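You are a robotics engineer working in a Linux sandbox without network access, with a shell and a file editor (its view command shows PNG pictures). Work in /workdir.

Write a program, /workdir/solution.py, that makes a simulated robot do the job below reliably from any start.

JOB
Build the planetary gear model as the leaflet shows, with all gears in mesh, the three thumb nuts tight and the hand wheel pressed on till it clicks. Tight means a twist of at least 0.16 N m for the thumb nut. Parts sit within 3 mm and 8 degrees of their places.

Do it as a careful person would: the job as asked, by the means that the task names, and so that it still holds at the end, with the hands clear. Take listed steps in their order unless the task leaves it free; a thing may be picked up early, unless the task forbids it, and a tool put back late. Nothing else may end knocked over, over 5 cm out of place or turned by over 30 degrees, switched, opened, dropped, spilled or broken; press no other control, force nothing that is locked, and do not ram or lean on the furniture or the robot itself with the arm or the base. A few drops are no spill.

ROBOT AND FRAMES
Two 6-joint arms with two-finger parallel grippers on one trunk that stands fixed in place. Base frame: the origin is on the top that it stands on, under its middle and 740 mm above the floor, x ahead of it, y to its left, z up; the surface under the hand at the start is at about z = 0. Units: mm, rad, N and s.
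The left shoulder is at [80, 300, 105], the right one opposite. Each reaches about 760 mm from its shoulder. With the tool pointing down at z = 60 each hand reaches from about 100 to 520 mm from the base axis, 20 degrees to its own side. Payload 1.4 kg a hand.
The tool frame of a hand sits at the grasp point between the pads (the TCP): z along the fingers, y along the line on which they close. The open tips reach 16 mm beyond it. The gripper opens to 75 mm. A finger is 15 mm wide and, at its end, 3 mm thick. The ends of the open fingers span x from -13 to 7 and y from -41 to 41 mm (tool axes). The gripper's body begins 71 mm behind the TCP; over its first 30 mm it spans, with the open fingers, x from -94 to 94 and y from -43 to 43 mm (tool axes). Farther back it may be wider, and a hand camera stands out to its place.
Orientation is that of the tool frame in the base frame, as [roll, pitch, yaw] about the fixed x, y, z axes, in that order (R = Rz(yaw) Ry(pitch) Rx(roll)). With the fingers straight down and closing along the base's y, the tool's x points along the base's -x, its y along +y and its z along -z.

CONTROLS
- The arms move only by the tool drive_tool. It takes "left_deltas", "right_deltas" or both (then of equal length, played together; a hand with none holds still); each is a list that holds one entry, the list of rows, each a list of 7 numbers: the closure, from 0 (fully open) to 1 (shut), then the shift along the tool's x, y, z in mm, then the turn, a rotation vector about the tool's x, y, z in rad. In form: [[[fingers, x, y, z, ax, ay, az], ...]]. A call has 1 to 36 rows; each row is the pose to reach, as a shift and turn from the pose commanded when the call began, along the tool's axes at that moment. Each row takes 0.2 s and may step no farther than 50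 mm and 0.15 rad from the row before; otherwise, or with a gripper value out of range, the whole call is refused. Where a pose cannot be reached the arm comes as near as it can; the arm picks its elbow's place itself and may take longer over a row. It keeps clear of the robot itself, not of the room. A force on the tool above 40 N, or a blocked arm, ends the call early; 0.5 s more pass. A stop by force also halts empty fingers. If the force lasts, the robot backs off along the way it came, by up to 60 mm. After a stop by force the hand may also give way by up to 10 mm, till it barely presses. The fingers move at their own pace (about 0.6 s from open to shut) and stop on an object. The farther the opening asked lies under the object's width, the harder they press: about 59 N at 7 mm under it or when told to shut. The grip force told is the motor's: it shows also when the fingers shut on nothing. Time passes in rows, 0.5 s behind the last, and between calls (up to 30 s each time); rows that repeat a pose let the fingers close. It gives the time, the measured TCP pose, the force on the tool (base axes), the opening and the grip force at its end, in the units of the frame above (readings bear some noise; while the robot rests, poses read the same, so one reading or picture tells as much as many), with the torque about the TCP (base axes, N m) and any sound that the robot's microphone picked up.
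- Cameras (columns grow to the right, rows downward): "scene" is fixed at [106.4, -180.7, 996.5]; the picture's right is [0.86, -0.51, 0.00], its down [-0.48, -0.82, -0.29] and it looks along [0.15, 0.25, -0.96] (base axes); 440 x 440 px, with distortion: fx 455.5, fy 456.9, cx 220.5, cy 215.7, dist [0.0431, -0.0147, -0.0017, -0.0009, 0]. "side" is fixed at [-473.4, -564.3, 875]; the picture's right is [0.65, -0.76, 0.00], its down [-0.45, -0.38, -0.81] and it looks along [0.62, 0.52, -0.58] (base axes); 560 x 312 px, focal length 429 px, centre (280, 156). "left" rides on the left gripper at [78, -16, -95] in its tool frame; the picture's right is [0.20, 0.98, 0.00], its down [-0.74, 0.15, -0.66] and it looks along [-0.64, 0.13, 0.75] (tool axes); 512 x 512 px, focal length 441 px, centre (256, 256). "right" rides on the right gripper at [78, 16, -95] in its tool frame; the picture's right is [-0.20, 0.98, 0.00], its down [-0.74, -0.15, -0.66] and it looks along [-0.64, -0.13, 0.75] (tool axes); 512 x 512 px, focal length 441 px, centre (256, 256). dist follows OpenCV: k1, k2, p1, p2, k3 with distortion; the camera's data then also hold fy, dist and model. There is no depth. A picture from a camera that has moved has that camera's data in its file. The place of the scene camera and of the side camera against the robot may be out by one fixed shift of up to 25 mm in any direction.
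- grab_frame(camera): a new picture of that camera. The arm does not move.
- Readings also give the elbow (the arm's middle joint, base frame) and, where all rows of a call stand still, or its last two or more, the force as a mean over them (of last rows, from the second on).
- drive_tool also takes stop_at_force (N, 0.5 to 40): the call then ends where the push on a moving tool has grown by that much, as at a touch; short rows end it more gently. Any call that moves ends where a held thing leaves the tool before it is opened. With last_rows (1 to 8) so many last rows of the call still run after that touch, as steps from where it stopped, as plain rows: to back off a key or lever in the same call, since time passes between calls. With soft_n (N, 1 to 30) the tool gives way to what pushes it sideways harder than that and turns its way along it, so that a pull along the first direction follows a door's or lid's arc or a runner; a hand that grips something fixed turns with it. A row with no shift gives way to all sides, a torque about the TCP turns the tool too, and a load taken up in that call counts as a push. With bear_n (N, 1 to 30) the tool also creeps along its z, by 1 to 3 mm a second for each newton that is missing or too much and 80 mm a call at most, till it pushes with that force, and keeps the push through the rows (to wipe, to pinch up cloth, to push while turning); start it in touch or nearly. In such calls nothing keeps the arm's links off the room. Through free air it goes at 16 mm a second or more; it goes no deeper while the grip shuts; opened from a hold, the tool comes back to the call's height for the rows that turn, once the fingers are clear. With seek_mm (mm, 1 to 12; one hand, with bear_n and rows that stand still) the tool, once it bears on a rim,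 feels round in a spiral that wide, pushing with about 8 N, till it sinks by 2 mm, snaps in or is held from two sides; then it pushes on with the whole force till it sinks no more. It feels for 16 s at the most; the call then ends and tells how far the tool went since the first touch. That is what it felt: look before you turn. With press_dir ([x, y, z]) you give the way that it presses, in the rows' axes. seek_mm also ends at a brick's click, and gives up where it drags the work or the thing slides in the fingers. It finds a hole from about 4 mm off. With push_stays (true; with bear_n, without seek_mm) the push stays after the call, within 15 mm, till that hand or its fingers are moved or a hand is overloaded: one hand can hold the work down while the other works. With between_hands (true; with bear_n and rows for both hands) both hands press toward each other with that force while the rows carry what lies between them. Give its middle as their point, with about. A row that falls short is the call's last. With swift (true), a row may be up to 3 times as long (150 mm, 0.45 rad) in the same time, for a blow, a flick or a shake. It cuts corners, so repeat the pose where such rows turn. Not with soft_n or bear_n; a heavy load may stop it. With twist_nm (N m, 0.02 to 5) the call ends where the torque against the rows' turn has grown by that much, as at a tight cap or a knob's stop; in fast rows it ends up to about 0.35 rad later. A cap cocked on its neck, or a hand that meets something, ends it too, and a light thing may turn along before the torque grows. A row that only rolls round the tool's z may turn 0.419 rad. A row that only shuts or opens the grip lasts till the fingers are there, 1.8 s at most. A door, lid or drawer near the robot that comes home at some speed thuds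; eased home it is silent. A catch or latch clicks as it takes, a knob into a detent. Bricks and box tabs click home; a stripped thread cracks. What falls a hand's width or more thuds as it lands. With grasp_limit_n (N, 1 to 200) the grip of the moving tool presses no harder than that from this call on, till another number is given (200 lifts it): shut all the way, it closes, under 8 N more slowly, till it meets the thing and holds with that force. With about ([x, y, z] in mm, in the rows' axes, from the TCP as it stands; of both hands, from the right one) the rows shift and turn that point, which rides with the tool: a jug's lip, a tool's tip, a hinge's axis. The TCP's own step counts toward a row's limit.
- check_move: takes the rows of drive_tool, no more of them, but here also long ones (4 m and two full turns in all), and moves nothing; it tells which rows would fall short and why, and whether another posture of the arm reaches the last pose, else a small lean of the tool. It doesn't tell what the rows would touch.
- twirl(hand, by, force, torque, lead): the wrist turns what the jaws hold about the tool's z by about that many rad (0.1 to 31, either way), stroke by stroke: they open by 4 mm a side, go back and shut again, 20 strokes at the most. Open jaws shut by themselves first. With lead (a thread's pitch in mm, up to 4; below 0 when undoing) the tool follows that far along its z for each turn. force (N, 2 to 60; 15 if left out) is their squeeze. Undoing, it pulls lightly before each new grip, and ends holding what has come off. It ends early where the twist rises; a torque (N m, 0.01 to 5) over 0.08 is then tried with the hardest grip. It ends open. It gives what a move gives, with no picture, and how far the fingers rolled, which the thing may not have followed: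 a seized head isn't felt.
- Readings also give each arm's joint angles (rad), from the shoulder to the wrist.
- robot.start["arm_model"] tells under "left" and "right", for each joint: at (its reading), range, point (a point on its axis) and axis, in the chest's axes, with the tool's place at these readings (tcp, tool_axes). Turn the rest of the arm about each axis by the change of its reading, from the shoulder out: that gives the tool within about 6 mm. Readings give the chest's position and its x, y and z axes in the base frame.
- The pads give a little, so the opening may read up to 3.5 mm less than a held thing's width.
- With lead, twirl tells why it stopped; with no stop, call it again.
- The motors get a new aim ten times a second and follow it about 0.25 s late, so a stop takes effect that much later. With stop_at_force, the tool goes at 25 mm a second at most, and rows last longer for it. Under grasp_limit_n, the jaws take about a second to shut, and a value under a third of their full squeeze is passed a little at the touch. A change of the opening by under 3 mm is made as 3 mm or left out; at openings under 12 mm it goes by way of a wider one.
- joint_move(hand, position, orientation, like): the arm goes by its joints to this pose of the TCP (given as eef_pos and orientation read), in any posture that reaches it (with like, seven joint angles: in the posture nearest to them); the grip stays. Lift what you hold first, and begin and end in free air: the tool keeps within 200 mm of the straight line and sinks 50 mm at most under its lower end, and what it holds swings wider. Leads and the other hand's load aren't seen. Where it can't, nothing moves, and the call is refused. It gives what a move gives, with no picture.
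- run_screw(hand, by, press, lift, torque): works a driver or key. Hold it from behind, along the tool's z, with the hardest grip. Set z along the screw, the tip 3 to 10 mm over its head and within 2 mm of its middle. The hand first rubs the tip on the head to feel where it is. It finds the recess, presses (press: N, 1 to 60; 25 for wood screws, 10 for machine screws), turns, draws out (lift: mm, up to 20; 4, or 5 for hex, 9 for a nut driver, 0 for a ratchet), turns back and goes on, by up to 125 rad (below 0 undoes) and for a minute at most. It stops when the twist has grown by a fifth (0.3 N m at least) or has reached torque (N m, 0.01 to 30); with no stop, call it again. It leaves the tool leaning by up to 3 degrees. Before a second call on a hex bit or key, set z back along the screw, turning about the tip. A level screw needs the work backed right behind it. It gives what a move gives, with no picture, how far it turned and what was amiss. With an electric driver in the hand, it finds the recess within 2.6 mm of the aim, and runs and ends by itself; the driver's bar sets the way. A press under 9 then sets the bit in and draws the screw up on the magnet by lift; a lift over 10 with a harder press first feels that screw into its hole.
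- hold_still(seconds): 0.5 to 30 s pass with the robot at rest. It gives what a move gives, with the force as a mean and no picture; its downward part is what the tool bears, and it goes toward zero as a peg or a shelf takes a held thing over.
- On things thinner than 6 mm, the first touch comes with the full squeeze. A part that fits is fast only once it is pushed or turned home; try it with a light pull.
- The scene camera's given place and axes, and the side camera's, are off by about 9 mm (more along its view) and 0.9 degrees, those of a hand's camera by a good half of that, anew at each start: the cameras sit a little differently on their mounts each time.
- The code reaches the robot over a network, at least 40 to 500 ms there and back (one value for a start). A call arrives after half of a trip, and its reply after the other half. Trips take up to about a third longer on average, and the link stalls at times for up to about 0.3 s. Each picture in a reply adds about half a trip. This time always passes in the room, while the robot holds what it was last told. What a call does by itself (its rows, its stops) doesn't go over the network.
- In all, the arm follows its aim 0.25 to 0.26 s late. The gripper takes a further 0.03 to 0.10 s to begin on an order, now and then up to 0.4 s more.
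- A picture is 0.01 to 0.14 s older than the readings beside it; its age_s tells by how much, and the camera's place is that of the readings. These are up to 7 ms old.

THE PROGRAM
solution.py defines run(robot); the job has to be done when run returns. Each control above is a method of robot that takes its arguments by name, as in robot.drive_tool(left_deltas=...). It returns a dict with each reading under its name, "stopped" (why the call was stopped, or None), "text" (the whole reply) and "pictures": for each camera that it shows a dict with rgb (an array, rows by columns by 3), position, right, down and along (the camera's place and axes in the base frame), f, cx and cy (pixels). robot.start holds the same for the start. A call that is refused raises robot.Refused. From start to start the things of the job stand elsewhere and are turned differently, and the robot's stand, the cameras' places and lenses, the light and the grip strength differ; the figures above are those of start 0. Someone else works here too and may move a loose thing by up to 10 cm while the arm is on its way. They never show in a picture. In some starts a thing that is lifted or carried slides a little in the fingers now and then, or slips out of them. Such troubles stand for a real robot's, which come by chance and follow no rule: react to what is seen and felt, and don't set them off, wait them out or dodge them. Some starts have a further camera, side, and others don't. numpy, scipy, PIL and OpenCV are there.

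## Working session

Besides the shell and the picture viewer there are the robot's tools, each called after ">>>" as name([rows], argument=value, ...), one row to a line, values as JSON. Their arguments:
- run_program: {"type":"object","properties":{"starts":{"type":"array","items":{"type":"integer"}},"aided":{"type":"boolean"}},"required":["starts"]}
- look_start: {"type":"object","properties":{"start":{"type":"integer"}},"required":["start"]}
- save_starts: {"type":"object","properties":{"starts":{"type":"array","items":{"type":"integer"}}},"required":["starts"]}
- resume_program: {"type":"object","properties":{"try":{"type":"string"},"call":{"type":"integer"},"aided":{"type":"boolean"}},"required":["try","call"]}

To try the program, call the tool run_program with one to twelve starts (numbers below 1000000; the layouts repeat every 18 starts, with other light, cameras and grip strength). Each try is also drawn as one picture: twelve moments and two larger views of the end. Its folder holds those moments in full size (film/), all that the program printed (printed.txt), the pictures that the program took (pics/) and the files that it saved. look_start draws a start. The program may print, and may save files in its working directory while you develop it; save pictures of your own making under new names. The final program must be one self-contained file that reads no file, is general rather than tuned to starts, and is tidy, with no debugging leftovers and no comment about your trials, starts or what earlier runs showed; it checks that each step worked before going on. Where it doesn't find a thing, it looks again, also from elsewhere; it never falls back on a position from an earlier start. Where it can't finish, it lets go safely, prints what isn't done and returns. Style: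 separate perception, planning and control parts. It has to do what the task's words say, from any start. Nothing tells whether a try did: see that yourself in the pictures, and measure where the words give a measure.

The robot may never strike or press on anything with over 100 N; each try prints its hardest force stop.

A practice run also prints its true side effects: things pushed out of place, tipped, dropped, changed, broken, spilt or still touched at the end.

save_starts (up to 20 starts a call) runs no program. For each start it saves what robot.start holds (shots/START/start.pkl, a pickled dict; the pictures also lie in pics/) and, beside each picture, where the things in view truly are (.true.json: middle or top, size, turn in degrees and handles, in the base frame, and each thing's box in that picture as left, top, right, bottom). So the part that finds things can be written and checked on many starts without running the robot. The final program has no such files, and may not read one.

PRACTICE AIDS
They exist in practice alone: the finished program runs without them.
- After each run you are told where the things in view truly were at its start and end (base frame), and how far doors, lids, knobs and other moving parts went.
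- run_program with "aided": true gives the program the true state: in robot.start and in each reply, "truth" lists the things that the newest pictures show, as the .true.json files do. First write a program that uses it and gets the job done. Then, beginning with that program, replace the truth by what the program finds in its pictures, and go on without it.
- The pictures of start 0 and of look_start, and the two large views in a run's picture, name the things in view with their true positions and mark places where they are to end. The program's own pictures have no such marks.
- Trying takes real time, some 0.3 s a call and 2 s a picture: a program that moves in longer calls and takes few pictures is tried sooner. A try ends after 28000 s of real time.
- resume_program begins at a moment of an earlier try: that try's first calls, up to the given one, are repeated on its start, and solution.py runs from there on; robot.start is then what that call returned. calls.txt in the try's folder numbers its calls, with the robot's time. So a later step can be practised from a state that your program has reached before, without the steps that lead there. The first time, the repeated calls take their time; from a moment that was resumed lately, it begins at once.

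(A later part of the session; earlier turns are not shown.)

View /workdir/view/a.png

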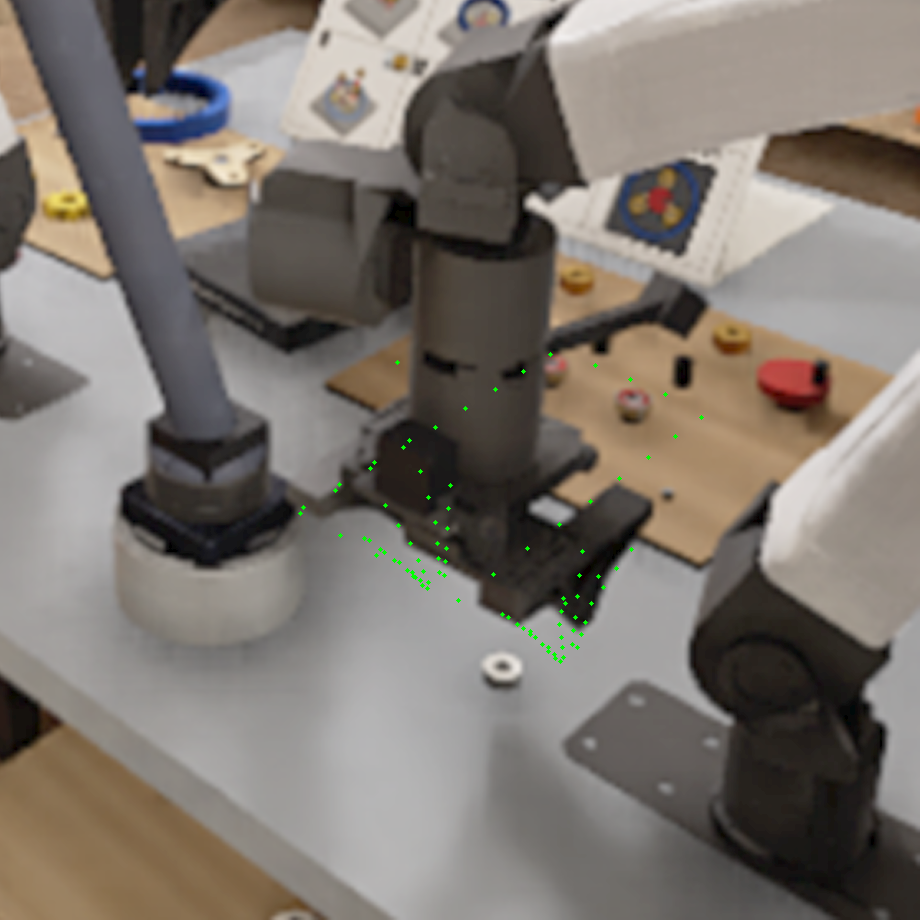

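```bash
cd /workdir && ls && wc -l src/*.py && cat mode.txt && cat solution.py && cat build.py
```

```text
__pycache__
an1.py
an2.py
base0.py
build.py
c1.py
case.py
chk.pkl
chk2.pkl
conv.py
core.py
crop.py
d1.py
d2.py
d3.py
det.pkl
dev.py
devlib.py
dv.py
ed.py
err0.py
exp.py
fing.pkl
fing0.py
fing1.py
fit1.py
geo0.py
geo1.py
hooks.py
kin0.py
lg.sh
lint.py
m1.py
m2.py
mode.txt
mont.py
mot.pkl
o.txt
o1.py
o10.py
o11.py
o12.py
o2.py
o3.py
o4.py
o5.py
o6.py
o7.py
o8.py
o9.py
obs.pkl
off.py
old
ov.py
ovc.py
p1.pkl
pics
resume.txt
runs
sc1.py
self_all.pkl
selfp.npy
shots
solution.py
src
start0
sv.py
t1.py
t2.py
t3.py
t4.py
t5.py
t6.py
t7.py
t8.py
t9.py
tri.py
truth.py
view
vis0.py
    14 src/00_head.py
   156 src/10_geometry.py
   336 src/20_shapes.py
   433 src/30_vision.py
   221 src/40_map.py
   289 src/45_scene.py
   317 src/50_plan.py
   260 src/60_hand.py
   155 src/70_survey.py
   397 src/80_job.py
  2578 total
raw
import sys; sys.path.insert(0,'/workdir')
import hooks
def run(robot): hooks.run(robot)
import glob,sys
def build(out,upto='99'):
    fs=[f for f in sorted(glob.glob('/workdir/src/*.py')) if f.split('/')[-1][:2]<=upto]
    open(out,'w').write(''.join(open(f).read() for f in fs).rstrip('\n')+'\n')
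if __name__=='__main__':
    build('/workdir/core.py')
    if len(sys.argv)>1: build('/workdir/solution.py')
```

```bash
cd /workdir && cat src/10*.py src/20*.py src/50*.py
```

```text
# ======================================================================
# Geometry
# ======================================================================

PI = np.pi
UP = np.array([0.0, 0.0, 1.0])
POINTING_DOWN = np.diag([-1.0, 1.0, -1.0])
norm = np.linalg.norm


def rotation(vector):
    return cv2.Rodrigues(np.array(vector, float))[0]


def rotation_vector(R):
    return Rotation.from_matrix(R).as_rotvec()


def rx(a):
    return rotation((a, 0, 0))


def ry(a):
    return rotation((0, a, 0))


def rz(a):
    return rotation((0, 0, a))


def pose(R=None, p=(0, 0, 0)):
    T = np.eye(4)
    if R is not None:
        T[:3, :3] = R
    T[:3, 3] = p
    return T


def shift(x=0.0, y=0.0, z=0.0):
    return pose(p=(x, y, z))


def inverse(T):
    return pose(T[:3, :3].T, -T[:3, :3].T @ T[:3, 3])


def apply(T, points):
    return np.asarray(points, float) @ T[:3, :3].T + T[:3, 3]


def from_twist(x):
    return pose(rotation(x[3:]), x[:3])


def to_twist(T):
    return np.r_[T[:3, 3], rotation_vector(T[:3, :3])]


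def skew(v):
    return np.array([[0, -v[2], v[1]], [v[2], 0, -v[0]], [-v[1], v[0], 0]])


def adjoint(T):
    """Turns a small twist in the frame T into one in T's parent frame."""
    A = np.zeros((6, 6))
    A[:3, :3] = A[3:, 3:] = T[:3, :3]
    A[:3, 3:] = skew(T[:3, 3]) @ T[:3, :3]
    return A


def wrap(angle, period=2 * PI):
    return (angle + period / 2) % period - period / 2


def bearing_of(v):
    return np.arctan2(v[1], v[0])


def yaw_of(T):
    return bearing_of(T[:3, 0])


def tilt_of(T):
    return np.arccos(np.clip(T[2, 2], -1, 1))


def ray(angle):
    return np.array([np.cos(angle), np.sin(angle), 0.0])


def tool_axes(heading, lean=0.0, roll=0.0):
    """Fingers down; the camera looks toward `heading`, and the tips lean that way by `lean`."""
    return rz(heading) @ ry(-lean) @ rx(roll) @ POINTING_DOWN


def information(*sigmas):
    return np.diag(1 / np.square(sigmas))


class Linkage:
    """Closed-form kinematics of an arm: turns about z, y, y, y, x and z."""

    def __init__(self, model, chest):
        joints = [0, 1, 3, 4, 5, 6]
        point = np.array(model["point"])[joints] + chest
        axis = np.array(model["axis"])[joints]
        tool = pose(Rotation.from_matrix(np.array(model["tool_axes"]).T).as_matrix(), np.array(model["tcp"]) + chest)
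        wrist = point[5] + axis[5] * ((point[4] - point[5]) @ axis[5])
        self.foot = np.r_[point[0, :2], point[1, 2]]
        self.collar = norm(point[1] - self.foot)
        self.lengths = norm([point[2] - point[1], point[3] - point[2], wrist - point[3]], axis=1)
        self.hand = tool[:3, :3].T @ (tool[:3, 3] - wrist)
        sense = np.sign(np.sum(self.chain(self.angles(tool))[1] * axis, 1))
        travel = (np.array(model["range"])[joints] - np.array(model["at"])[joints, None]) * sense[:, None]
        self.low, self.high = (self.angles(tool)[:, None] + np.sort(travel)).T

    def chain(self, u, stretch=0.0):
        """The tool's pose, the joints' axes and a point on each of them."""
        upper, fore, neck = self.lengths + stretch
        out, side = ray(u[0]), ray(u[0] + PI / 2)
        pitch = np.cumsum(u[1:4])
        along = np.outer(np.cos(pitch), out) - np.outer(np.sin(pitch), UP)
        shoulder = self.foot + self.collar * out
        elbow = shoulder + upper * along[0]
        knuckle = elbow + fore * along[1]
        R = rz(u[0]) @ ry(pitch[2])
        wrist = knuckle - neck * R[:, 2]
        R = R @ rx(u[4]) @ rz(u[5])
        axes = np.array([UP, side, side, side, along[2], R[:, 2]])
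        R = R @ POINTING_DOWN
        return pose(R, wrist + R @ self.hand), axes, np.array([self.foot, shoulder, elbow, knuckle, wrist, wrist])

    def angles(self, T, stretch=0.0):
        """Joint angles for a pose of the tool, or None if it is too far away."""
        upper, fore, neck = self.lengths + stretch
        wrist = T[:3, 3] - T[:3, :3] @ self.hand - self.foot
        turn = bearing_of(wrist)
        M = rz(-turn) @ T[:3, :3] @ POINTING_DOWN
        pitch = np.arctan2(M[0, 2], M[2, 2])
        x = np.hypot(wrist[0], wrist[1]) - self.collar + neck * np.sin(pitch)
        z = wrist[2] + neck * np.cos(pitch)
        cosine = (x * x + z * z - upper ** 2 - fore ** 2) / (2 * upper * fore)
        if abs(cosine) > 1:
            return None
        bend = np.arccos(cosine)
        lift = -np.arctan2(z, x) - np.arctan2(fore * np.sin(bend), upper + fore * cosine)
        return np.array([turn, lift, bend, pitch - lift - bend,
                         -np.arcsin(np.clip(M[1, 2], -1, 1)), np.arctan2(M[1, 0], M[1, 1])])

    def margin(self, u):
        """How far the joints are from their ends and from a stretched elbow."""
        if u is None:
            return -1.0
        return min((u - self.low).min(), (self.high - u).min(), (u[2] - 0.35) / 2)


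# ======================================================================
# Shapes: what the parts look like. An edge is a row of (point, tangent).
# ======================================================================

def line(a, b, step):
    a, b = np.array(a, float), np.array(b, float)
    length = norm(b - a)
    n = max(1, int(round(length / step)))
    return np.c_[a + (np.arange(n)[:, None] + 0.5) / n * (b - a), np.tile((b - a) / length, (n, 1))]


def arc(r, z, step, middle=0.0, span=2 * PI, centre=(0, 0)):
    n = max(1, int(round(r * span / step)))
    a = middle + ((np.arange(n) + 0.5) / n - 0.5) * span
    return np.c_[centre[0] + r * np.cos(a), centre[1] + r * np.sin(a), z + 0 * a, -np.sin(a), np.cos(a), 0 * a]


def near_arc(r, z, step, eye, centre=(0, 0), far=False):
    return arc(r, z, step, bearing_of(eye[:2] - centre) + PI * far, 2.7, centre)


def rim(r, z, step, eye, facing):
    """The outer circle of a face that looks up (1) or down (-1): all of it if the face is seen, else its near side."""
    return arc(r, z, step) if (eye[2] - z) * facing > 0 else near_arc(r, z, step, eye)


def flanks(r, z0, z1, step, eye, centre=(0, 0)):
    """The two lines along which a cylinder's side turns out of sight."""
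    d = eye[:2] - centre
    half = np.arccos(min(1, r / max(norm(d), 1e-6)))
    a, b = (np.r_[centre, 0] + r * ray(bearing_of(d) + s * half) for s in (1, -1))
    return np.r_[line(a + z0 * UP, a + z1 * UP, step), line(b + z1 * UP, b + z0 * UP, step)]


def repeated(edges, count):
    turns = [rz(2 * PI * k / count).T for k in range(count)]
    return np.vstack([np.c_[edges[:, :3] @ R, edges[:, 3:] @ R] for R in turns])


def teeth(count, root, tip, root_half, tip_half, z, step):
    """The face outline of a gear that has a tooth on its x axis."""
    return repeated(np.r_[
        line((root, -root_half, z), (tip, -tip_half, z), step), line((tip, tip_half, z), (root, root_half, z), step),
        arc(np.hypot(root, root_half), z, step, PI / count, 2 * PI / count - 2.6 * root_half / root)], count)


def behind_tubes(points, eye, tubes):
    """Which points are hidden by upright tubes (x, y, inner radius, outer radius, bottom, top)."""
    x, y, inner, outer, z0, z1 = np.array(tubes, float).T[:, :, None]
    d = eye - points
    rise = np.where(np.abs(d[:, 2]) < 1e-6, 1e-6, d[:, 2])
    s0, s1 = np.clip(np.sort([(z0 - points[:, 2]) / rise, (z1 - points[:, 2]) / rise], 0), 0, 1)
    ox, oy = points[:, 0] - x, points[:, 1] - y
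    nearest = np.clip(-(ox * d[:, 0] + oy * d[:, 1]) / (d[:, 0] ** 2 + d[:, 1] ** 2 + 1e-9), s0, s1)
    r0, r1, least = (np.hypot(ox + s * d[:, 0], oy + s * d[:, 1]) for s in (s0, s1, nearest))
    return ((s1 > s0) & (least < outer) & (np.maximum(r0, r1) > inner)).any(0)


class Shape:
    name = ""
    radius = height = 0.0
    period = 0.0            # the turn that maps it onto itself; 0 if it is round
    levels = (0.0, 6.0)     # heights at which it may rest: table and parts board
    face = None             # height of the face by which it is found, if not the top
    foot = 0.0              # height at which its full width begins
    tumble = PI / 2         # how far it can lie from upright; past a right angle only if its two ends differ
    dark = False            # whether it is darker than anything behind it
    crank = 0.0             # the height of a handle that stands somewhere on its top

    def tubes(self):
        """Tubes that make up the body."""
        return [(0, 0, -1, self.radius, 0, self.height)]

    def edges(self, eye, step):
        raise NotImplementedError

    def plainness(self, eye):
        """How well its outline shows from this side, against that of other shapes."""
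        return 1.0

    def steady_edges(self, eye, step):
        """The edges that stay where they are when the part turns on its seat."""
        return self.edges(eye, step)

    def hides(self, points, eye, grow):
        return behind_tubes(points, eye, np.array(self.tubes()) + np.array([0, 0, -1, 1, -1, 1]) * grow)

    def outline(self, eye, step):
        edges = self.edges(eye, step)
        return edges[~self.hides(edges[:, :3], eye, -0.6)]

    def against_background(self, edges, eye):
        """Those of these edges that do not have the part itself behind them."""
        return edges[~self.hides(edges[:, :3], -10 * eye, -0.6)]

    @cached_property
    def hull(self):
        """Points on the outside of the body."""
        return np.vstack([arc(r, z, r / 3, centre=(x, y))[:, :3] for x, y, _, r, *ends in self.tubes() for z in ends])

    @property
    def middle(self):
        return (self.foot + self.height) / 2 * UP

    def centred(self, R, point):
        """Its pose when it is turned by R and has its middle at a point."""
        return pose(R, point - R @ self.middle)

    def lowest(self, T):
        return apply(T, self.hull)[:, 2].min()

    def orientations(self):
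        """A coarse grid of all the ways in which it can lie."""
        spins = np.arange(0, self.period, min(PI / 18, self.period / 2)) if self.period else [0.0]
        return [rz(way) @ ry(tilt) @ rz(spin - way) for tilt in np.arange(0, self.tumble + 0.1, PI / 10) for spin in spins
                for way in np.linspace(0, 2 * PI, int(1 + 20 * abs(np.sin(tilt))), endpoint=False)]


class Bush(Shape):
    """A round part with a bore and like ends. `circles` (radius, depth) are seen on its faces."""

    def __init__(self, name, radius, height, circles, foot=0.0, levels=Shape.levels):
        self.name, self.radius, self.height = name, radius, height
        self.circles, self.foot, self.levels = circles, foot, levels

    def tubes(self):
        return [(0, 0, 4.3, self.radius, self.foot, self.height)]

    def edges(self, eye, step):
        r, h = self.radius, self.height
        faces = [arc(r, h - depth if eye[2] > h else depth, step) for r, depth in self.circles if not 0 < eye[2] < h]
        return np.vstack([rim(r, h, step, eye, 1), rim(r, self.foot, step, eye, -1),
                          flanks(r, self.foot + 0.5, h - 0.5, step, eye), *faces])


class Nut(Bush):
    tumble, hub = PI, 8.0

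    def tubes(self):
        return super().tubes() + [(0, 0, 4.3, self.hub, 0, self.foot)]

    def from_above(self, eye):
        return eye[2] > self.height + 0.3 * norm(eye)

    def plainness(self, eye):
        return 1.0 if self.from_above(eye) else 0.88

    def edges(self, eye, step):
        if self.from_above(eye):
            return super().edges(eye, step)
        hub = np.r_[arc(self.hub - 0.3, 0.3, step), flanks(self.hub, 0.5, self.foot - 0.5, step, eye)]
        steps = [near_arc(self.hub, z, step, eye) for z in (0.3, self.foot - 0.5) if eye[2] < -0.6 * norm(eye)]
        return np.vstack([super().edges(eye, step), self.against_background(hub, eye), *steps])


class Planet(Shape):
    name, radius, height, period = "planet gear", 20.5, 12.0, PI / 6
    tooth = (14.42, 20.15, 1.85, 0.69)
    bore = 7.45

    def tubes(self):
        return [(0, 0, self.bore, 18.0, 0, self.height)]

    def edges(self, eye, step):
        return np.r_[teeth(12, *self.tooth, self.height, step), self.steady_edges(eye, step)]

    def steady_edges(self, eye, step):
        return arc(self.bore, self.height, step)


class Sun(Shape):
    name, radius, height, period, face = "sun gear", 20.5, 46.0, PI / 6, 12.0
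    shaft, shoulder, stub, crown, tumble = 7.9, 36.0, 4.9, 3.8, 2.1

    def tubes(self):
        return [(0, 0, -1, 18.0, 0, self.face), (0, 0, -1, self.shaft + 0.3, 0, self.shoulder),
                (0, 0, -1, self.stub, 0, self.height - 0.6)]

    def from_above(self, eye):
        return eye[2] > self.face + 0.45 * norm(eye)

    def plainness(self, eye):
        return 1.0 if self.from_above(eye) else 0.8

    def edges(self, eye, step):
        if self.from_above(eye):
            return np.r_[teeth(12, *Planet.tooth, self.face, step), self.steady_edges(eye, step)]
        tip = Planet.tooth[1]
        edges = [teeth(12, *Planet.tooth, z, step) for z in (0, self.face)] + [repeated(line((tip, 0, 1), (tip, 0, 11), step), 12)]
        edges += [arc(self.shaft - 0.4, self.shoulder, step), arc(self.crown, self.height, step), self.steady_edges(eye, step)]
        return np.vstack([self.against_background(np.vstack(edges), eye), *[arc(4.2, 0, step)] * int(eye[2] < -0.2 * norm(eye))])

    def steady_edges(self, eye, step):
        steep = eye[2] - self.height > norm(eye[:2])
        return np.r_[near_arc(self.shaft, self.face, step, eye),
                     flanks(self.shaft, self.face + 1, self.shoulder - 1, step, eye),
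                     flanks(self.stub, self.shoulder + 1, self.height - 1.5, step, eye),
                     near_arc(*((self.stub, self.height - 1.1) if steep else (self.crown, self.height)), step, eye, far=True)]


class Ring(Shape):
    name, radius, height, period, tumble = "ring gear", 66.0, 20.0, PI / 18, 0.7
    tooth = (57.2, 53.6, 2.62, 1.05)

    def tubes(self):
        return [(0, 0, 54.0, self.radius, 0, self.height)]

    def edges(self, eye, step):
        r, h = self.radius, self.height
        return np.r_[arc(r, h, step), near_arc(r, 0, step, eye), flanks(r, 1, h - 1, step, eye),
                     teeth(36, *self.tooth, h, step)]

    def steady_edges(self, eye, step):
        return np.zeros((0, 6))


class Bridge(Shape):
    name, radius, height, period, levels = "bridge", 47.0, 6.0, 2 * PI / 3, (0.0, 6.0, 20.0)
    span, end, crotch, hole, bore, tumble = 36.0, 11.0, 17.2, 4.15, 8.3, 0.7

    def tubes(self):
        return [(0, 0, self.bore, 17.0, 0, self.height)] + [
            (*r * ray(k * self.period)[:2], inner, 11.5, 0, self.height)
            for k in range(3) for r, inner in ((22, -1), (self.span, self.hole))]

    def contour(self, z, step):
        corner = self.crotch * ray(PI / 3)
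        d = corner - self.span * ray(0)
        half = bearing_of(d) - np.arccos(self.end / norm(d))
        a, b = corner + z * UP, self.span * ray(0) + self.end * ray(half) + z * UP
        mirror = np.array([1, -1, 1])
        return repeated(np.r_[line(a * mirror, b * mirror, step), arc(self.end, z, step, 0, 2 * half, (self.span, 0)),
< truncated lines 390-538 >
...for p, where in places]
    return steps


def meshed(shape, seat, mounted):
    """A seat, turned as little as it takes for a gear's teeth to fall between those of its neighbours."""
    if shape not in (PLANET, RING):
        return seat
    turns = [PI / 12 - yaw_of(T) if s is SUN else yaw_of(T) for s, T in mounted if s is (SUN if shape is PLANET else PLANET)]
    planet = np.angle(np.exp(12j * np.array(turns)).sum()) / 12
    wanted = planet if shape is PLANET else planet / 3 + PI / 36
    return seat @ pose(rz(wrap(wanted - yaw_of(seat), shape.period)))


# For each part: the width between the pads, and how high above its underside the fingertips end.
GRIPS = {SPACER: (18.0, 1.5), BEARING: (22.0, -1.5), SUN: (15.8, 22.0), PLANET: (40.0, 2.0), RING: (14.5, 7.0),
         SLEEVE: (13.0, 8.0), BRIDGE: (67.0, -1.5), NUT: (24.0, 4.9), WHEEL: (44.0, 12.5)}
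CLEAR = 92.0                # a height above everything on the table
MAST = (0.0, 0.0, -1.0, 48.0, 0.0, 2000.0)
HAND_BODY = np.array([(x, y, -71) for x in np.linspace(-94, 94, 9) for y in (-43, 43)]
                     + [(x, y, -71) for x in (-94, 100) for y in (-20, 0, 20)] + [(-85, 0, -160)])


def grasps(shape, lean, raised=0.0):
    """Poses of the tool, in the part's frame, in which it can hold the part."""
    width, tips = GRIPS[shape]
    height = (tips + raised + 4 + 5 * abs(np.sin(lean))) * UP
    if shape is RING:
        places = [(58.75 * ray(a), a + s * PI / 2) for a in np.arange(0.5, 36, 2) * PI / 18 for s in (1, -1)]
    elif shape is BRIDGE:
        places = [((47 - width / 2) * ray(a), a + s * PI / 2) for a in np.arange(3) * shape.period for s in (1, -1)]
    else:
        places = [(np.zeros(3), a) for a in (np.arange(0.5, 12) * PI / 6 if shape is PLANET else np.arange(24) * PI / 12)]
    back = 2.0 if shape is PLANET else 0.5
    return [pose(tool_axes(heading, lean), p + height) @ shift(back, 0, 4 - TIP) for p, heading in places]


def finger_points(opening):
    """Points on the outside of the lower fingers."""
    rows = []
    for up, back, thick in ((0, -7, 3), (8, -13, 4.3), (16, -19, 5.6), (28, -30, 7.6), (40, -41, 12.5), (53, -53, 18)):
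        rows += [(7, 0, TIP - up), (7, thick, TIP - up), (back / 2, 0.7 * thick, TIP - up), (back, 0, TIP - up), (back, 3, TIP - up)]
    return np.vstack([on_finger(rows, side, opening) for side in (1, -1)])


def hand_points(opening):
    """Points on the outside of the whole hand."""
    roots = [(x, 25, -52) for x in (6, -20, -45, -70)]
    return np.vstack([finger_points(opening), HAND_BODY] + [on_finger(roots, side, opening) for side in (1, -1)])


def on_nut(place, heading):
    """The pose of a tool that turns a nut. It leans, so that the wrist stays nearly over the post."""
    return pose(tool_axes(heading, 0.17), place + (GRIPS[NUT][1] + 4) * UP) @ shift(0.5, 0, 4 - TIP)


WIDEST = 75.0
OPEN_HAND = hand_points(WIDEST)


def opening_for(shape, spare):
    return min(WIDEST, GRIPS[shape][0] + spare)


def tried(hand, tool, avoid):
    return any(side == hand.side and norm(to_twist(inverse(T) @ tool)[3:]) < 0.4 for side, T in avoid)


@dataclass
class Plan:
    hand: "Hand"
    grasp: np.ndarray       # the tool in the part's frame
    goal: np.ndarray        # the part in the world, where it is to go
    cost: float
    relay: bool = False     # whether the goal is only a place on the table

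    def approach(self, shape, T):
        """The way by which the open fingers come to a part at T, in its frame: its direction and its length."""
        if tilt_of(self.grasp @ pose(POINTING_DOWN)) < 0.65:
            return UP, shape.height - GRIPS[shape][1]
        return T[2, :3], shape.radius + 4


class Planner:
    def __init__(self, scene, hands):
        self.scene, self.hands = scene, hands
        self.heights, self.tubes = None, []

    def refresh(self, but=None):
        """Takes note of where things stand now."""
        scene = self.scene
        self.heights = scene.floor.heights()
        self.tubes = [MAST]
        for shape, T in scene.bodies(but):
            lean = np.sin(tilt_of(T))
            for x, y, inner, outer, z0, z1 in shape.tubes():
                outer += (z1 - z0) * lean / 2 + (2.5 if shape in (PLANET, SUN) else 0)
                middle = apply(T, (x, y, (z0 + z1) / 2))
                self.tubes.append((*middle[:2], inner, outer, 0, middle[2] + (z1 - z0) / 2 + outer * lean + shape.crank))

    def floor(self, points):
        on_base = (np.abs(apply(inverse(self.scene.base.pose), points)[:, :2]) < Base.radius + 1).all(1)
        return np.where(on_base, Base.levels[0], self.scene.floor.at(self.heights, points))

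    def clearance(self, tool, opening):
        """How near the hand comes to other things when it goes straight down to this pose."""
        points = apply(tool, hand_points(opening))
        x, y, inner, outer, _, top = np.array(self.tubes).T[:, :, None]
        r = np.hypot(points[:, 0] - x, points[:, 1] - y)
        body = apply(tool, HAND_BODY)
        return min(np.maximum(np.maximum(r - outer, inner - r), points[:, 2] - top).min(), (body[:, 2] - self.floor(body)).min() - 6)

    def headroom(self, tool, opening, level):
        """How far the fingertips stay above the table, the boards and the slate."""
        points = apply(tool, finger_points(opening + 3)[[0, 1, 3, 4, 30, 31, 33, 34]])
        floor = self.floor(points)
        return (points[:, 2] - (np.maximum(floor, 6) if level in (None, 6) else floor)).min()

    def strain(self, hand, tool, lifts):
        """A cost of having the tool at this pose and at these heights above it; infinite if it cannot."""
        if tool[1, 3] * hand.inward > 135:
            return np.inf
        margin = np.inf
        for lift in lifts:
            u = hand.arm.readings(shift(z=lift) @ tool)
            margin = min(margin, hand.linkage.margin(u))
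            if margin < 0.03:
                return np.inf
        gap = self.scene.room.gap(apply(tool, OPEN_HAND))
        if gap < 3:
            return np.inf
        cramped = max(0.0, 110 - norm(apply(tool, [(85, 0, -70), (-35, 0, -110)])[:, :2] - hand.linkage.foot[:2], axis=1).min())
        return 0.08 / margin + 0.15 * u[5] ** 2 + 8 / gap + (cramped / 30) ** 2

    def crowding(self, tool, opening):
        gap = self.clearance(tool, opening)
        return np.inf if gap < 0.5 else 4 / gap

    def admits(self, hand, tool):
        nearer = shift(*4 * ray(bearing_of(hand.linkage.foot - tool[:3, 3]))) @ tool
        return hand.admits(nearer) and hand.admits(shift(z=45) @ tool)

    def picks(self, hand, thing, lean, avoid):
        """The grasps that a hand can take on a part, with their costs, the best first."""
        shape, found = thing.shape, []
        for k, grasp in enumerate(grasps(shape, lean)):
            tool, opening = thing.pose @ grasp, opening_for(shape, 10)
            raised = max(0.0, 1.2 - self.headroom(tool, opening, thing.level))
            if raised > 6 or tilt_of(tool @ pose(POINTING_DOWN)) > 0.7 or tried(hand, tool, avoid):
                continue
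            grasp = shift(z=raised) @ grasp
            tool = thing.pose @ grasp
            cost = self.strain(hand, tool, (0, 45)) + 0.5 * raised + 3 * abs(lean) + 2 * tilt_of(tool @ pose(POINTING_DOWN)) ** 2
            if cost < np.inf:
                found.append((cost + self.crowding(tool, opening), grasp))
        return ((cost, grasp) for cost, grasp in sorted(found, key=lambda item: item[0])
                if cost < np.inf and self.admits(hand, thing.pose @ grasp))

    def put(self, hand, shape, grasp, seat, lift):
        """The best turn of a part on a seat for this grasp: its cost and the part's pose."""
        best = np.inf, seat
        for turn in np.arange(0, 2 * PI - 0.01, max(shape.period, PI / 18) if shape.period else PI / 12):
            goal = seat @ pose(rz(turn))
            tool = goal @ grasp
            if abs(wrap(bearing_of(-tool[:3, 0]) - bearing_of(tool[:3, 3] - hand.linkage.foot))) < 2.2:
                cost = self.strain(hand, tool, (0, lift))
                if cost < best[0]:
                    best = min(best, (cost + self.crowding(tool, opening_for(shape, 7)), goal), key=lambda item: item[0])
        return best

    def transfer(self, hand, thing, seat, lift, leans, avoid=()):
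        """The best way for one hand to bring a part to a seat, or None."""
        plans = []
        for lean in leans:
            for cost, grasp in itertools.islice(self.picks(hand, thing, lean, avoid), 4 if thing.shape in (RING, BRIDGE) else 1):
                if not plans or cost < min(plan.cost for plan in plans):
                    more, goal = self.put(hand, thing.shape, grasp, seat, lift)
                    plans += [Plan(hand, grasp, goal, cost + more)] * int(more < np.inf)
        return min(plans, key=lambda plan: plan.cost, default=None)

    def side_picks(self, hand, thing, avoid):
        """Grasps across a part that lies on its side or its top, leaning toward the end that belongs up."""
        shape, found = thing.shape, []
        middle, opening = apply(thing.pose, shape.middle), opening_for(shape, 10)
        ways = np.arange(12) * PI / 6 if tilt_of(thing.pose) > 3 else bearing_of(thing.pose[:3, 2]) + np.array([0, PI])
        for way, lean in itertools.product(ways, (0.68, 0.6, 0.4, 0.1, -0.1, -0.4, -0.6, -0.68)):
            tool = pose(tool_axes(way, lean), middle) @ shift(0.5, 0, 4 - TIP)
            raised = max(0.0, 1.0 - self.headroom(tool, opening, 0))
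            grasp = inverse(thing.pose) @ shift(z=raised) @ tool
            turn = tilt_of(grasp @ pose(POINTING_DOWN))
            turn = min(turn, PI - turn) if shape.tumble <= PI / 2 else turn
            if raised < 4 and not tried(hand, tool, avoid):
                cost = self.strain(hand, tool, (0, 45)) + self.crowding(thing.pose @ grasp, opening) + 0.5 * raised + 8 * turn
                found += [(cost, grasp)] * int(cost < np.inf)
        return (item for item in sorted(found, key=lambda item: item[0]) if self.admits(hand, thing.pose @ item[1]))

    def stand(self, hand, shape, grasp):
        """The best way to put a part on the table as nearly upright as this grasp allows: its cost and the part's pose."""
        best, place = (np.inf, None), self.spare_place(shape, hand)[:3, 3]
        for heading, lean in itertools.product(np.arange(24) * PI / 12, (0, 0.2, 0.4, 0.6, 0.7, -0.2, -0.4, -0.6, -0.7)):
            T = shape.centred(tool_axes(heading, lean) @ grasp[:3, :3].T, place)
            T = shift(z=-min(shape.lowest(T), self.headroom(T @ grasp, opening_for(shape, 8), 0) - 2.5)) @ T
            tilt = min(tilt_of(T), PI - tilt_of(T)) if shape.tumble <= PI / 2 else tilt_of(T)
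            cost = self.strain(hand, T @ grasp, (0, 30)) + 10 * tilt
            if cost < best[0]:
                best = min(best, (cost + self.crowding(T @ grasp, opening_for(shape, 8)), T), key=lambda item: item[0])
        return best

    def righting(self, hand, thing, avoid):
        """How a hand can turn a part that has fallen over toward upright, or None."""
        for cost, grasp in itertools.islice(self.side_picks(hand, thing, avoid), 3):
            more, goal = self.stand(hand, thing.shape, grasp)
            if more < np.inf:
                return Plan(hand, grasp, goal, cost + more, relay=True)
        return None

    def spare_place(self, shape, hand=None):
        """A bare place on the table, between the arms or else in front of this hand."""
        floor = self.scene.floor
        ideal = np.array([200.0, 0.0]) if hand is None else hand.linkage.foot[:2] * (1, 0.6) + (170, 0)
        points = floor.points[::2, ::2].reshape(-1, 3)
        points = points[(np.abs(points[:, :2] - ideal - (15, 0)) < 112).all(1)]
        room = floor.at(floor.room(), points)
        for x, y, _, outer, *_ in self.tubes:
            room = np.minimum(room, np.hypot(points[:, 0] - x, points[:, 1] - y) - outer)
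        room = np.minimum(room, np.abs(apply(inverse(self.scene.base.pose), points)[:, :2]).max(1) - Base.radius)
        merit = np.minimum(room - shape.radius, 40) - 0.1 * np.abs(points[:, :2] - ideal).sum(1)
        return shift(*points[merit.argmax(), :2])

    def plan(self, step, seat, thing, avoid=()):
        """How to bring a part to its seat: at once, or else first to a place that both hands reach."""
        self.refresh(but=thing)
        leans = (0.0, 0.2, 0.4, -0.2, -0.4, 0.6)
        lift = max(step.entry, Base.post_top) + 12 - step.at[2]
        plans = [self.transfer(hand, thing, seat, lift, leans[:4], avoid) for hand in self.hands]
        best = min(filter(None, plans), key=lambda plan: plan.cost, default=None)
        spare = self.spare_place(step.shape)
        if (best is None or best.cost > 6) and norm(spare[:2, 3] - thing.position[:2]) > 70:
            for plan in filter(None, (self.transfer(hand, thing, spare, 30, leans, avoid) for hand in self.hands)):
                plan.cost, plan.relay = plan.cost + 4, True
                best = plan if best is None or plan.cost < best.cost else best
        if best is None and tilt_of(thing.pose) > 0.6 and thing.shape.radius < 30:
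            plans = [self.righting(hand, thing, avoid) for hand in self.hands]
            best = min(filter(None, plans), key=lambda plan: plan.cost, default=None)
        return best

    def put_aside(self, hand):
        """Where a hand can put down what it holds."""
        self.refresh()
        shape, grasp = hand.load.shape, inverse(hand.load.pose)
        cost, goal = self.stand(hand, shape, grasp)
        return Plan(hand, grasp, self.spare_place(shape) if goal is None else goal, cost, relay=True)

    def regrip(self, shape, T, avoid):
        """How to get hold of a part that is on its pin, or None."""
        self.refresh()
        plans = [Plan(hand, grasp, T, cost) for hand in self.hands for lean in (0.0, 0.2)
                 for cost, grasp in itertools.islice(self.picks(hand, Thing(shape, T), lean, avoid), 1)]
        return min(plans, key=lambda plan: plan.cost, default=None)

    def stroke(self, place):
        """The hand that can turn a nut farthest at one go, and its headings from the first to the last."""
        strokes = []
        for hand in self.hands:
            headings = bearing_of(place - hand.linkage.foot) + np.arange(1.75, -1.8, -0.14)
            tools = [on_nut(place, heading) for heading in headings]
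            margins = [hand.linkage.margin(hand.arm.readings(T)) if self.strain(hand, T, (0,)) < np.inf else 0 for T in tools]
            for _, run in itertools.groupby(zip(headings, margins), key=lambda item: item[1] > 0.08):
                run = np.array(list(run))
                run = run[max(0, len(run) - 22) // 2:][:22]
                strokes += [(np.minimum(run[:, 1], 0.2).sum(), hand, run[:, 0])] * int(run[0, 1] > 0.08 and len(run) > 3)
        return max(strokes, key=lambda stroke: stroke[0], default=(0, None, None))[1:]
```

```bash
cd /workdir && sed -n 228,336p src/20*.py && sed -n 1,42p src/50*.py
```

```text
        corner = self.crotch * ray(PI / 3)
        d = corner - self.span * ray(0)
        half = bearing_of(d) - np.arccos(self.end / norm(d))
        a, b = corner + z * UP, self.span * ray(0) + self.end * ray(half) + z * UP
        mirror = np.array([1, -1, 1])
        return repeated(np.r_[line(a * mirror, b * mirror, step), arc(self.end, z, step, 0, 2 * half, (self.span, 0)),
                              line(b, a, step)], 3)

    def edges(self, eye, step):
        low = self.contour(0, step)
        sight = (eye - low[:, :3]) / norm(eye)
        return np.r_[self.contour(self.height, step), low[np.cross(sight, low[:, 3:])[:, 2] > 0.25],
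                     repeated(arc(self.hole, self.height, step, centre=(self.span, 0)), 3), arc(self.bore, self.height, step)]


class Wheel(Shape):
    """Red all over and with rounded edges, so only its silhouette is plain."""
    name, radius, height, foot = "hand wheel", 21.9, 22.0, 12.7
    fillet, hub, crank, tumble = 1.5, 9.0, 17.0, PI

    def plainness(self, eye):
        return 0.85

    def tubes(self):
        return [(0, 0, -1, self.radius, self.foot, self.height), (0, 0, -1, self.hub, 0, self.foot)]

    def edges(self, eye, step):
        bottom, top = self.foot + self.fillet, self.height - self.fillet
        edges = arc(self.radius - self.fillet, 0, step)
        out, sight = edges[:, :3] / (self.radius - self.fillet), eye - edges[:, :3] - self.middle
        slope = np.arctan(-np.sum(sight * out, 1) / sight[:, 2])[:, None]
        edges[:, :3] += self.fillet * (np.cos(slope) * out + np.sin(slope) * UP) + np.where(slope > 0, top, bottom) * UP
        below = [rim(self.hub, 0, step, eye, -1)] if eye[2] < 0.4 * norm(eye) else []
        return np.vstack([edges, flanks(self.radius, bottom, top, 2 * step, eye), *below])


class Base(Shape):
    """The slate with its pins. Its frame lies in the middle of its top, x toward a post."""
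    name, radius, height, period, levels = "base", 75.0, 0.0, 2 * PI, (25.0,)
    bevel, shank, thread, post_top, thread_foot, pin_top = 1.35, 3.75, 4.03, 51.0, 36.4, 28.0
    posts = [36.0 * ray(k * 2 * PI / 3) for k in range(3)]

    def __init__(self):
        self.mounted = []       # (shape, pose) of the parts that are on it

    def tubes(self):
        pins = [(*p[:2], -1, self.shank, 0, self.post_top - 1) for p in self.posts] + [(0, 0, -1, self.shank, 0, self.pin_top - 2)]
        return pins + [(*apply(T, (x, y, 0))[:2], inner, outer, z0 + T[2, 3], z1 + T[2, 3])
                       for shape, T in self.mounted for x, y, inner, outer, z0, z1 in shape.tubes()]

    def edges(self, eye, step):
        edges = []
        for k in range(4):
            R = rz(k * PI / 2)
            reach, z = (self.radius, -self.bevel) if eye @ R[:, 0] - self.radius + eye[2] > 0 else (self.radius - self.bevel, 0)
            edges.append(line(R @ (reach, -73, z), R @ (reach, 73, z), 2 * step))
        for c in (p[:2] for p in self.posts):
            edges += [flanks(self.shank, 2, self.thread_foot - 1, 2 * step, eye, c), near_arc(self.shank, 0, step, eye, c),
                      flanks(self.thread, self.thread_foot + 1, self.post_top - 2, step, eye, c),
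                      near_arc(self.thread, self.thread_foot, step, eye, c), arc(3.0, self.post_top, step, centre=c)]
        edges += [flanks(self.shank, 2, self.pin_top - 3, 2 * step, eye), near_arc(self.shank, 0, step, eye),
                  near_arc(self.shank, self.pin_top - 1.9, step, eye), arc(2.3, self.pin_top, step)]
        for shape, T in self.mounted:
            own = shape.steady_edges(apply(inverse(T), eye), step * (1 if shape is SUN else 2))
            edges.append(np.c_[apply(T, own[:, :3]), own[:, 3:] @ T[:3, :3].T])
        return np.vstack(edges)


class Bench(Shape):
    """The near corner of the wooden bench to the left of the table. Its frame lies on top of that corner."""
    name, radius, period, top, thickness = "bench", 100.0, 2 * PI, 117.0, 32.0

    def outline(self, eye, step):
        return np.vstack([line((0, 0, z), (*end, z), 2 * step) for z in (0, -self.thickness) for end in ((220, 0), (0, 130))])


SPACER = Bush("spacer", 9.08, 8.0, [(4.08, 0.65)], foot=0.15)
BEARING = Bush("bearing", 11.05, 7.0, [(9.3, 0.0), (6.0, 0.0)], levels=(0.0, 6.0, 14.0))
SLEEVE = Bush("sleeve", 6.5, 18.0, [(4.6, 0.0)])
NUT = Nut("thumb nut", 12.15, 14.4, [(4.0, 0.0)], foot=4.5)
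PLANET, SUN, RING, BRIDGE, WHEEL = Planet(), Sun(), Ring(), Bridge(), Wheel()

# Corners of the finger on the tool's +y side; y is counted from its pad.
FINGER = np.array([[-52.1, 2.5, -37.3], [-17.95, 0.1, 0.2], [-4.96, 0.07, 14.7], [5.55, 0, 14.4],
                   [6.0, 2.7, 15.3], [6.1, 7.6, -12.4], [6.4, 23.0, -49.6], [6.2, 3.0, -55.0]])
FINGER_ROOT = np.array([[6, 0, -70], [6, 26, -70], [-70, 0, -60], [-70, 20, -60], [6, 0, -12]])
TIP = 16.0


def on_finger(points, side, opening):
    return np.asarray(points, float) * (1, side, 1) + (0, side * opening / 2, 0)


class Fingers(Shape):
    dark = True

    def __init__(self, opening):
        self.opening = opening

    def outline(self, eye, step):
        edges = []
        for side in (1, -1):
            corner = on_finger(FINGER, side, self.opening)
            outside = side * eye[1] - self.opening / 2
            pairs = [(3, 4), (4, 5), (5, 6)] + [(0, 1), (1, 2), (2, 3)] * int(outside < -4) + [(7, 3)] * int(outside > 3)
            for a, b in (corner[list(pair[::side])] for pair in pairs):
                edges.append(line(a + 0.08 * (b - a), b - 0.08 * (b - a), step * (1 if min(a[2], b[2]) > 0 else 2.5)))
        return np.vstack(edges)


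# ======================================================================
# Planning: the leaflet's steps, and how to take and carry each part
# ======================================================================

@dataclass(eq=False)
class Step:
    shape: Shape
    at: np.ndarray          # the part's seat, in the base's frame
    entry: float            # the height of its underside when it first meets its pin
    caught: float           # a height below which it has gone onto its pin
    name: str
    placed: np.ndarray = None       # the part's pose in the base's frame, once it is on its pin
    clicked: bool = False
    presses: int = 0
    troubles: int = 0
    avoid: list = field(default_factory=list)       # grasps that have gone wrong

    @property
    def push_fit(self):
        return self.shape in (BEARING, WHEEL)

    @property
    def force(self):
        return 30.0 if self.push_fit else 4.0 if self.shape in (RING, NUT) else 7.0

    @property
    def within(self):
        """How well the part has to be centred for it to go on."""
        return 0.45 if self.shape in (PLANET, RING, BRIDGE) else 0.7

    @property
    def rest(self):
        """The height to which a push brings the part."""
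        return 46.9 if self.shape is NUT else self.at[2]


def leaflet():
    centre = [(np.zeros(3), "")]
    posts = [(p, f" on post {k + 1}") for k, p in enumerate(Base.posts)]
    steps = []
    for shape, places, z, entry, caught in (
```

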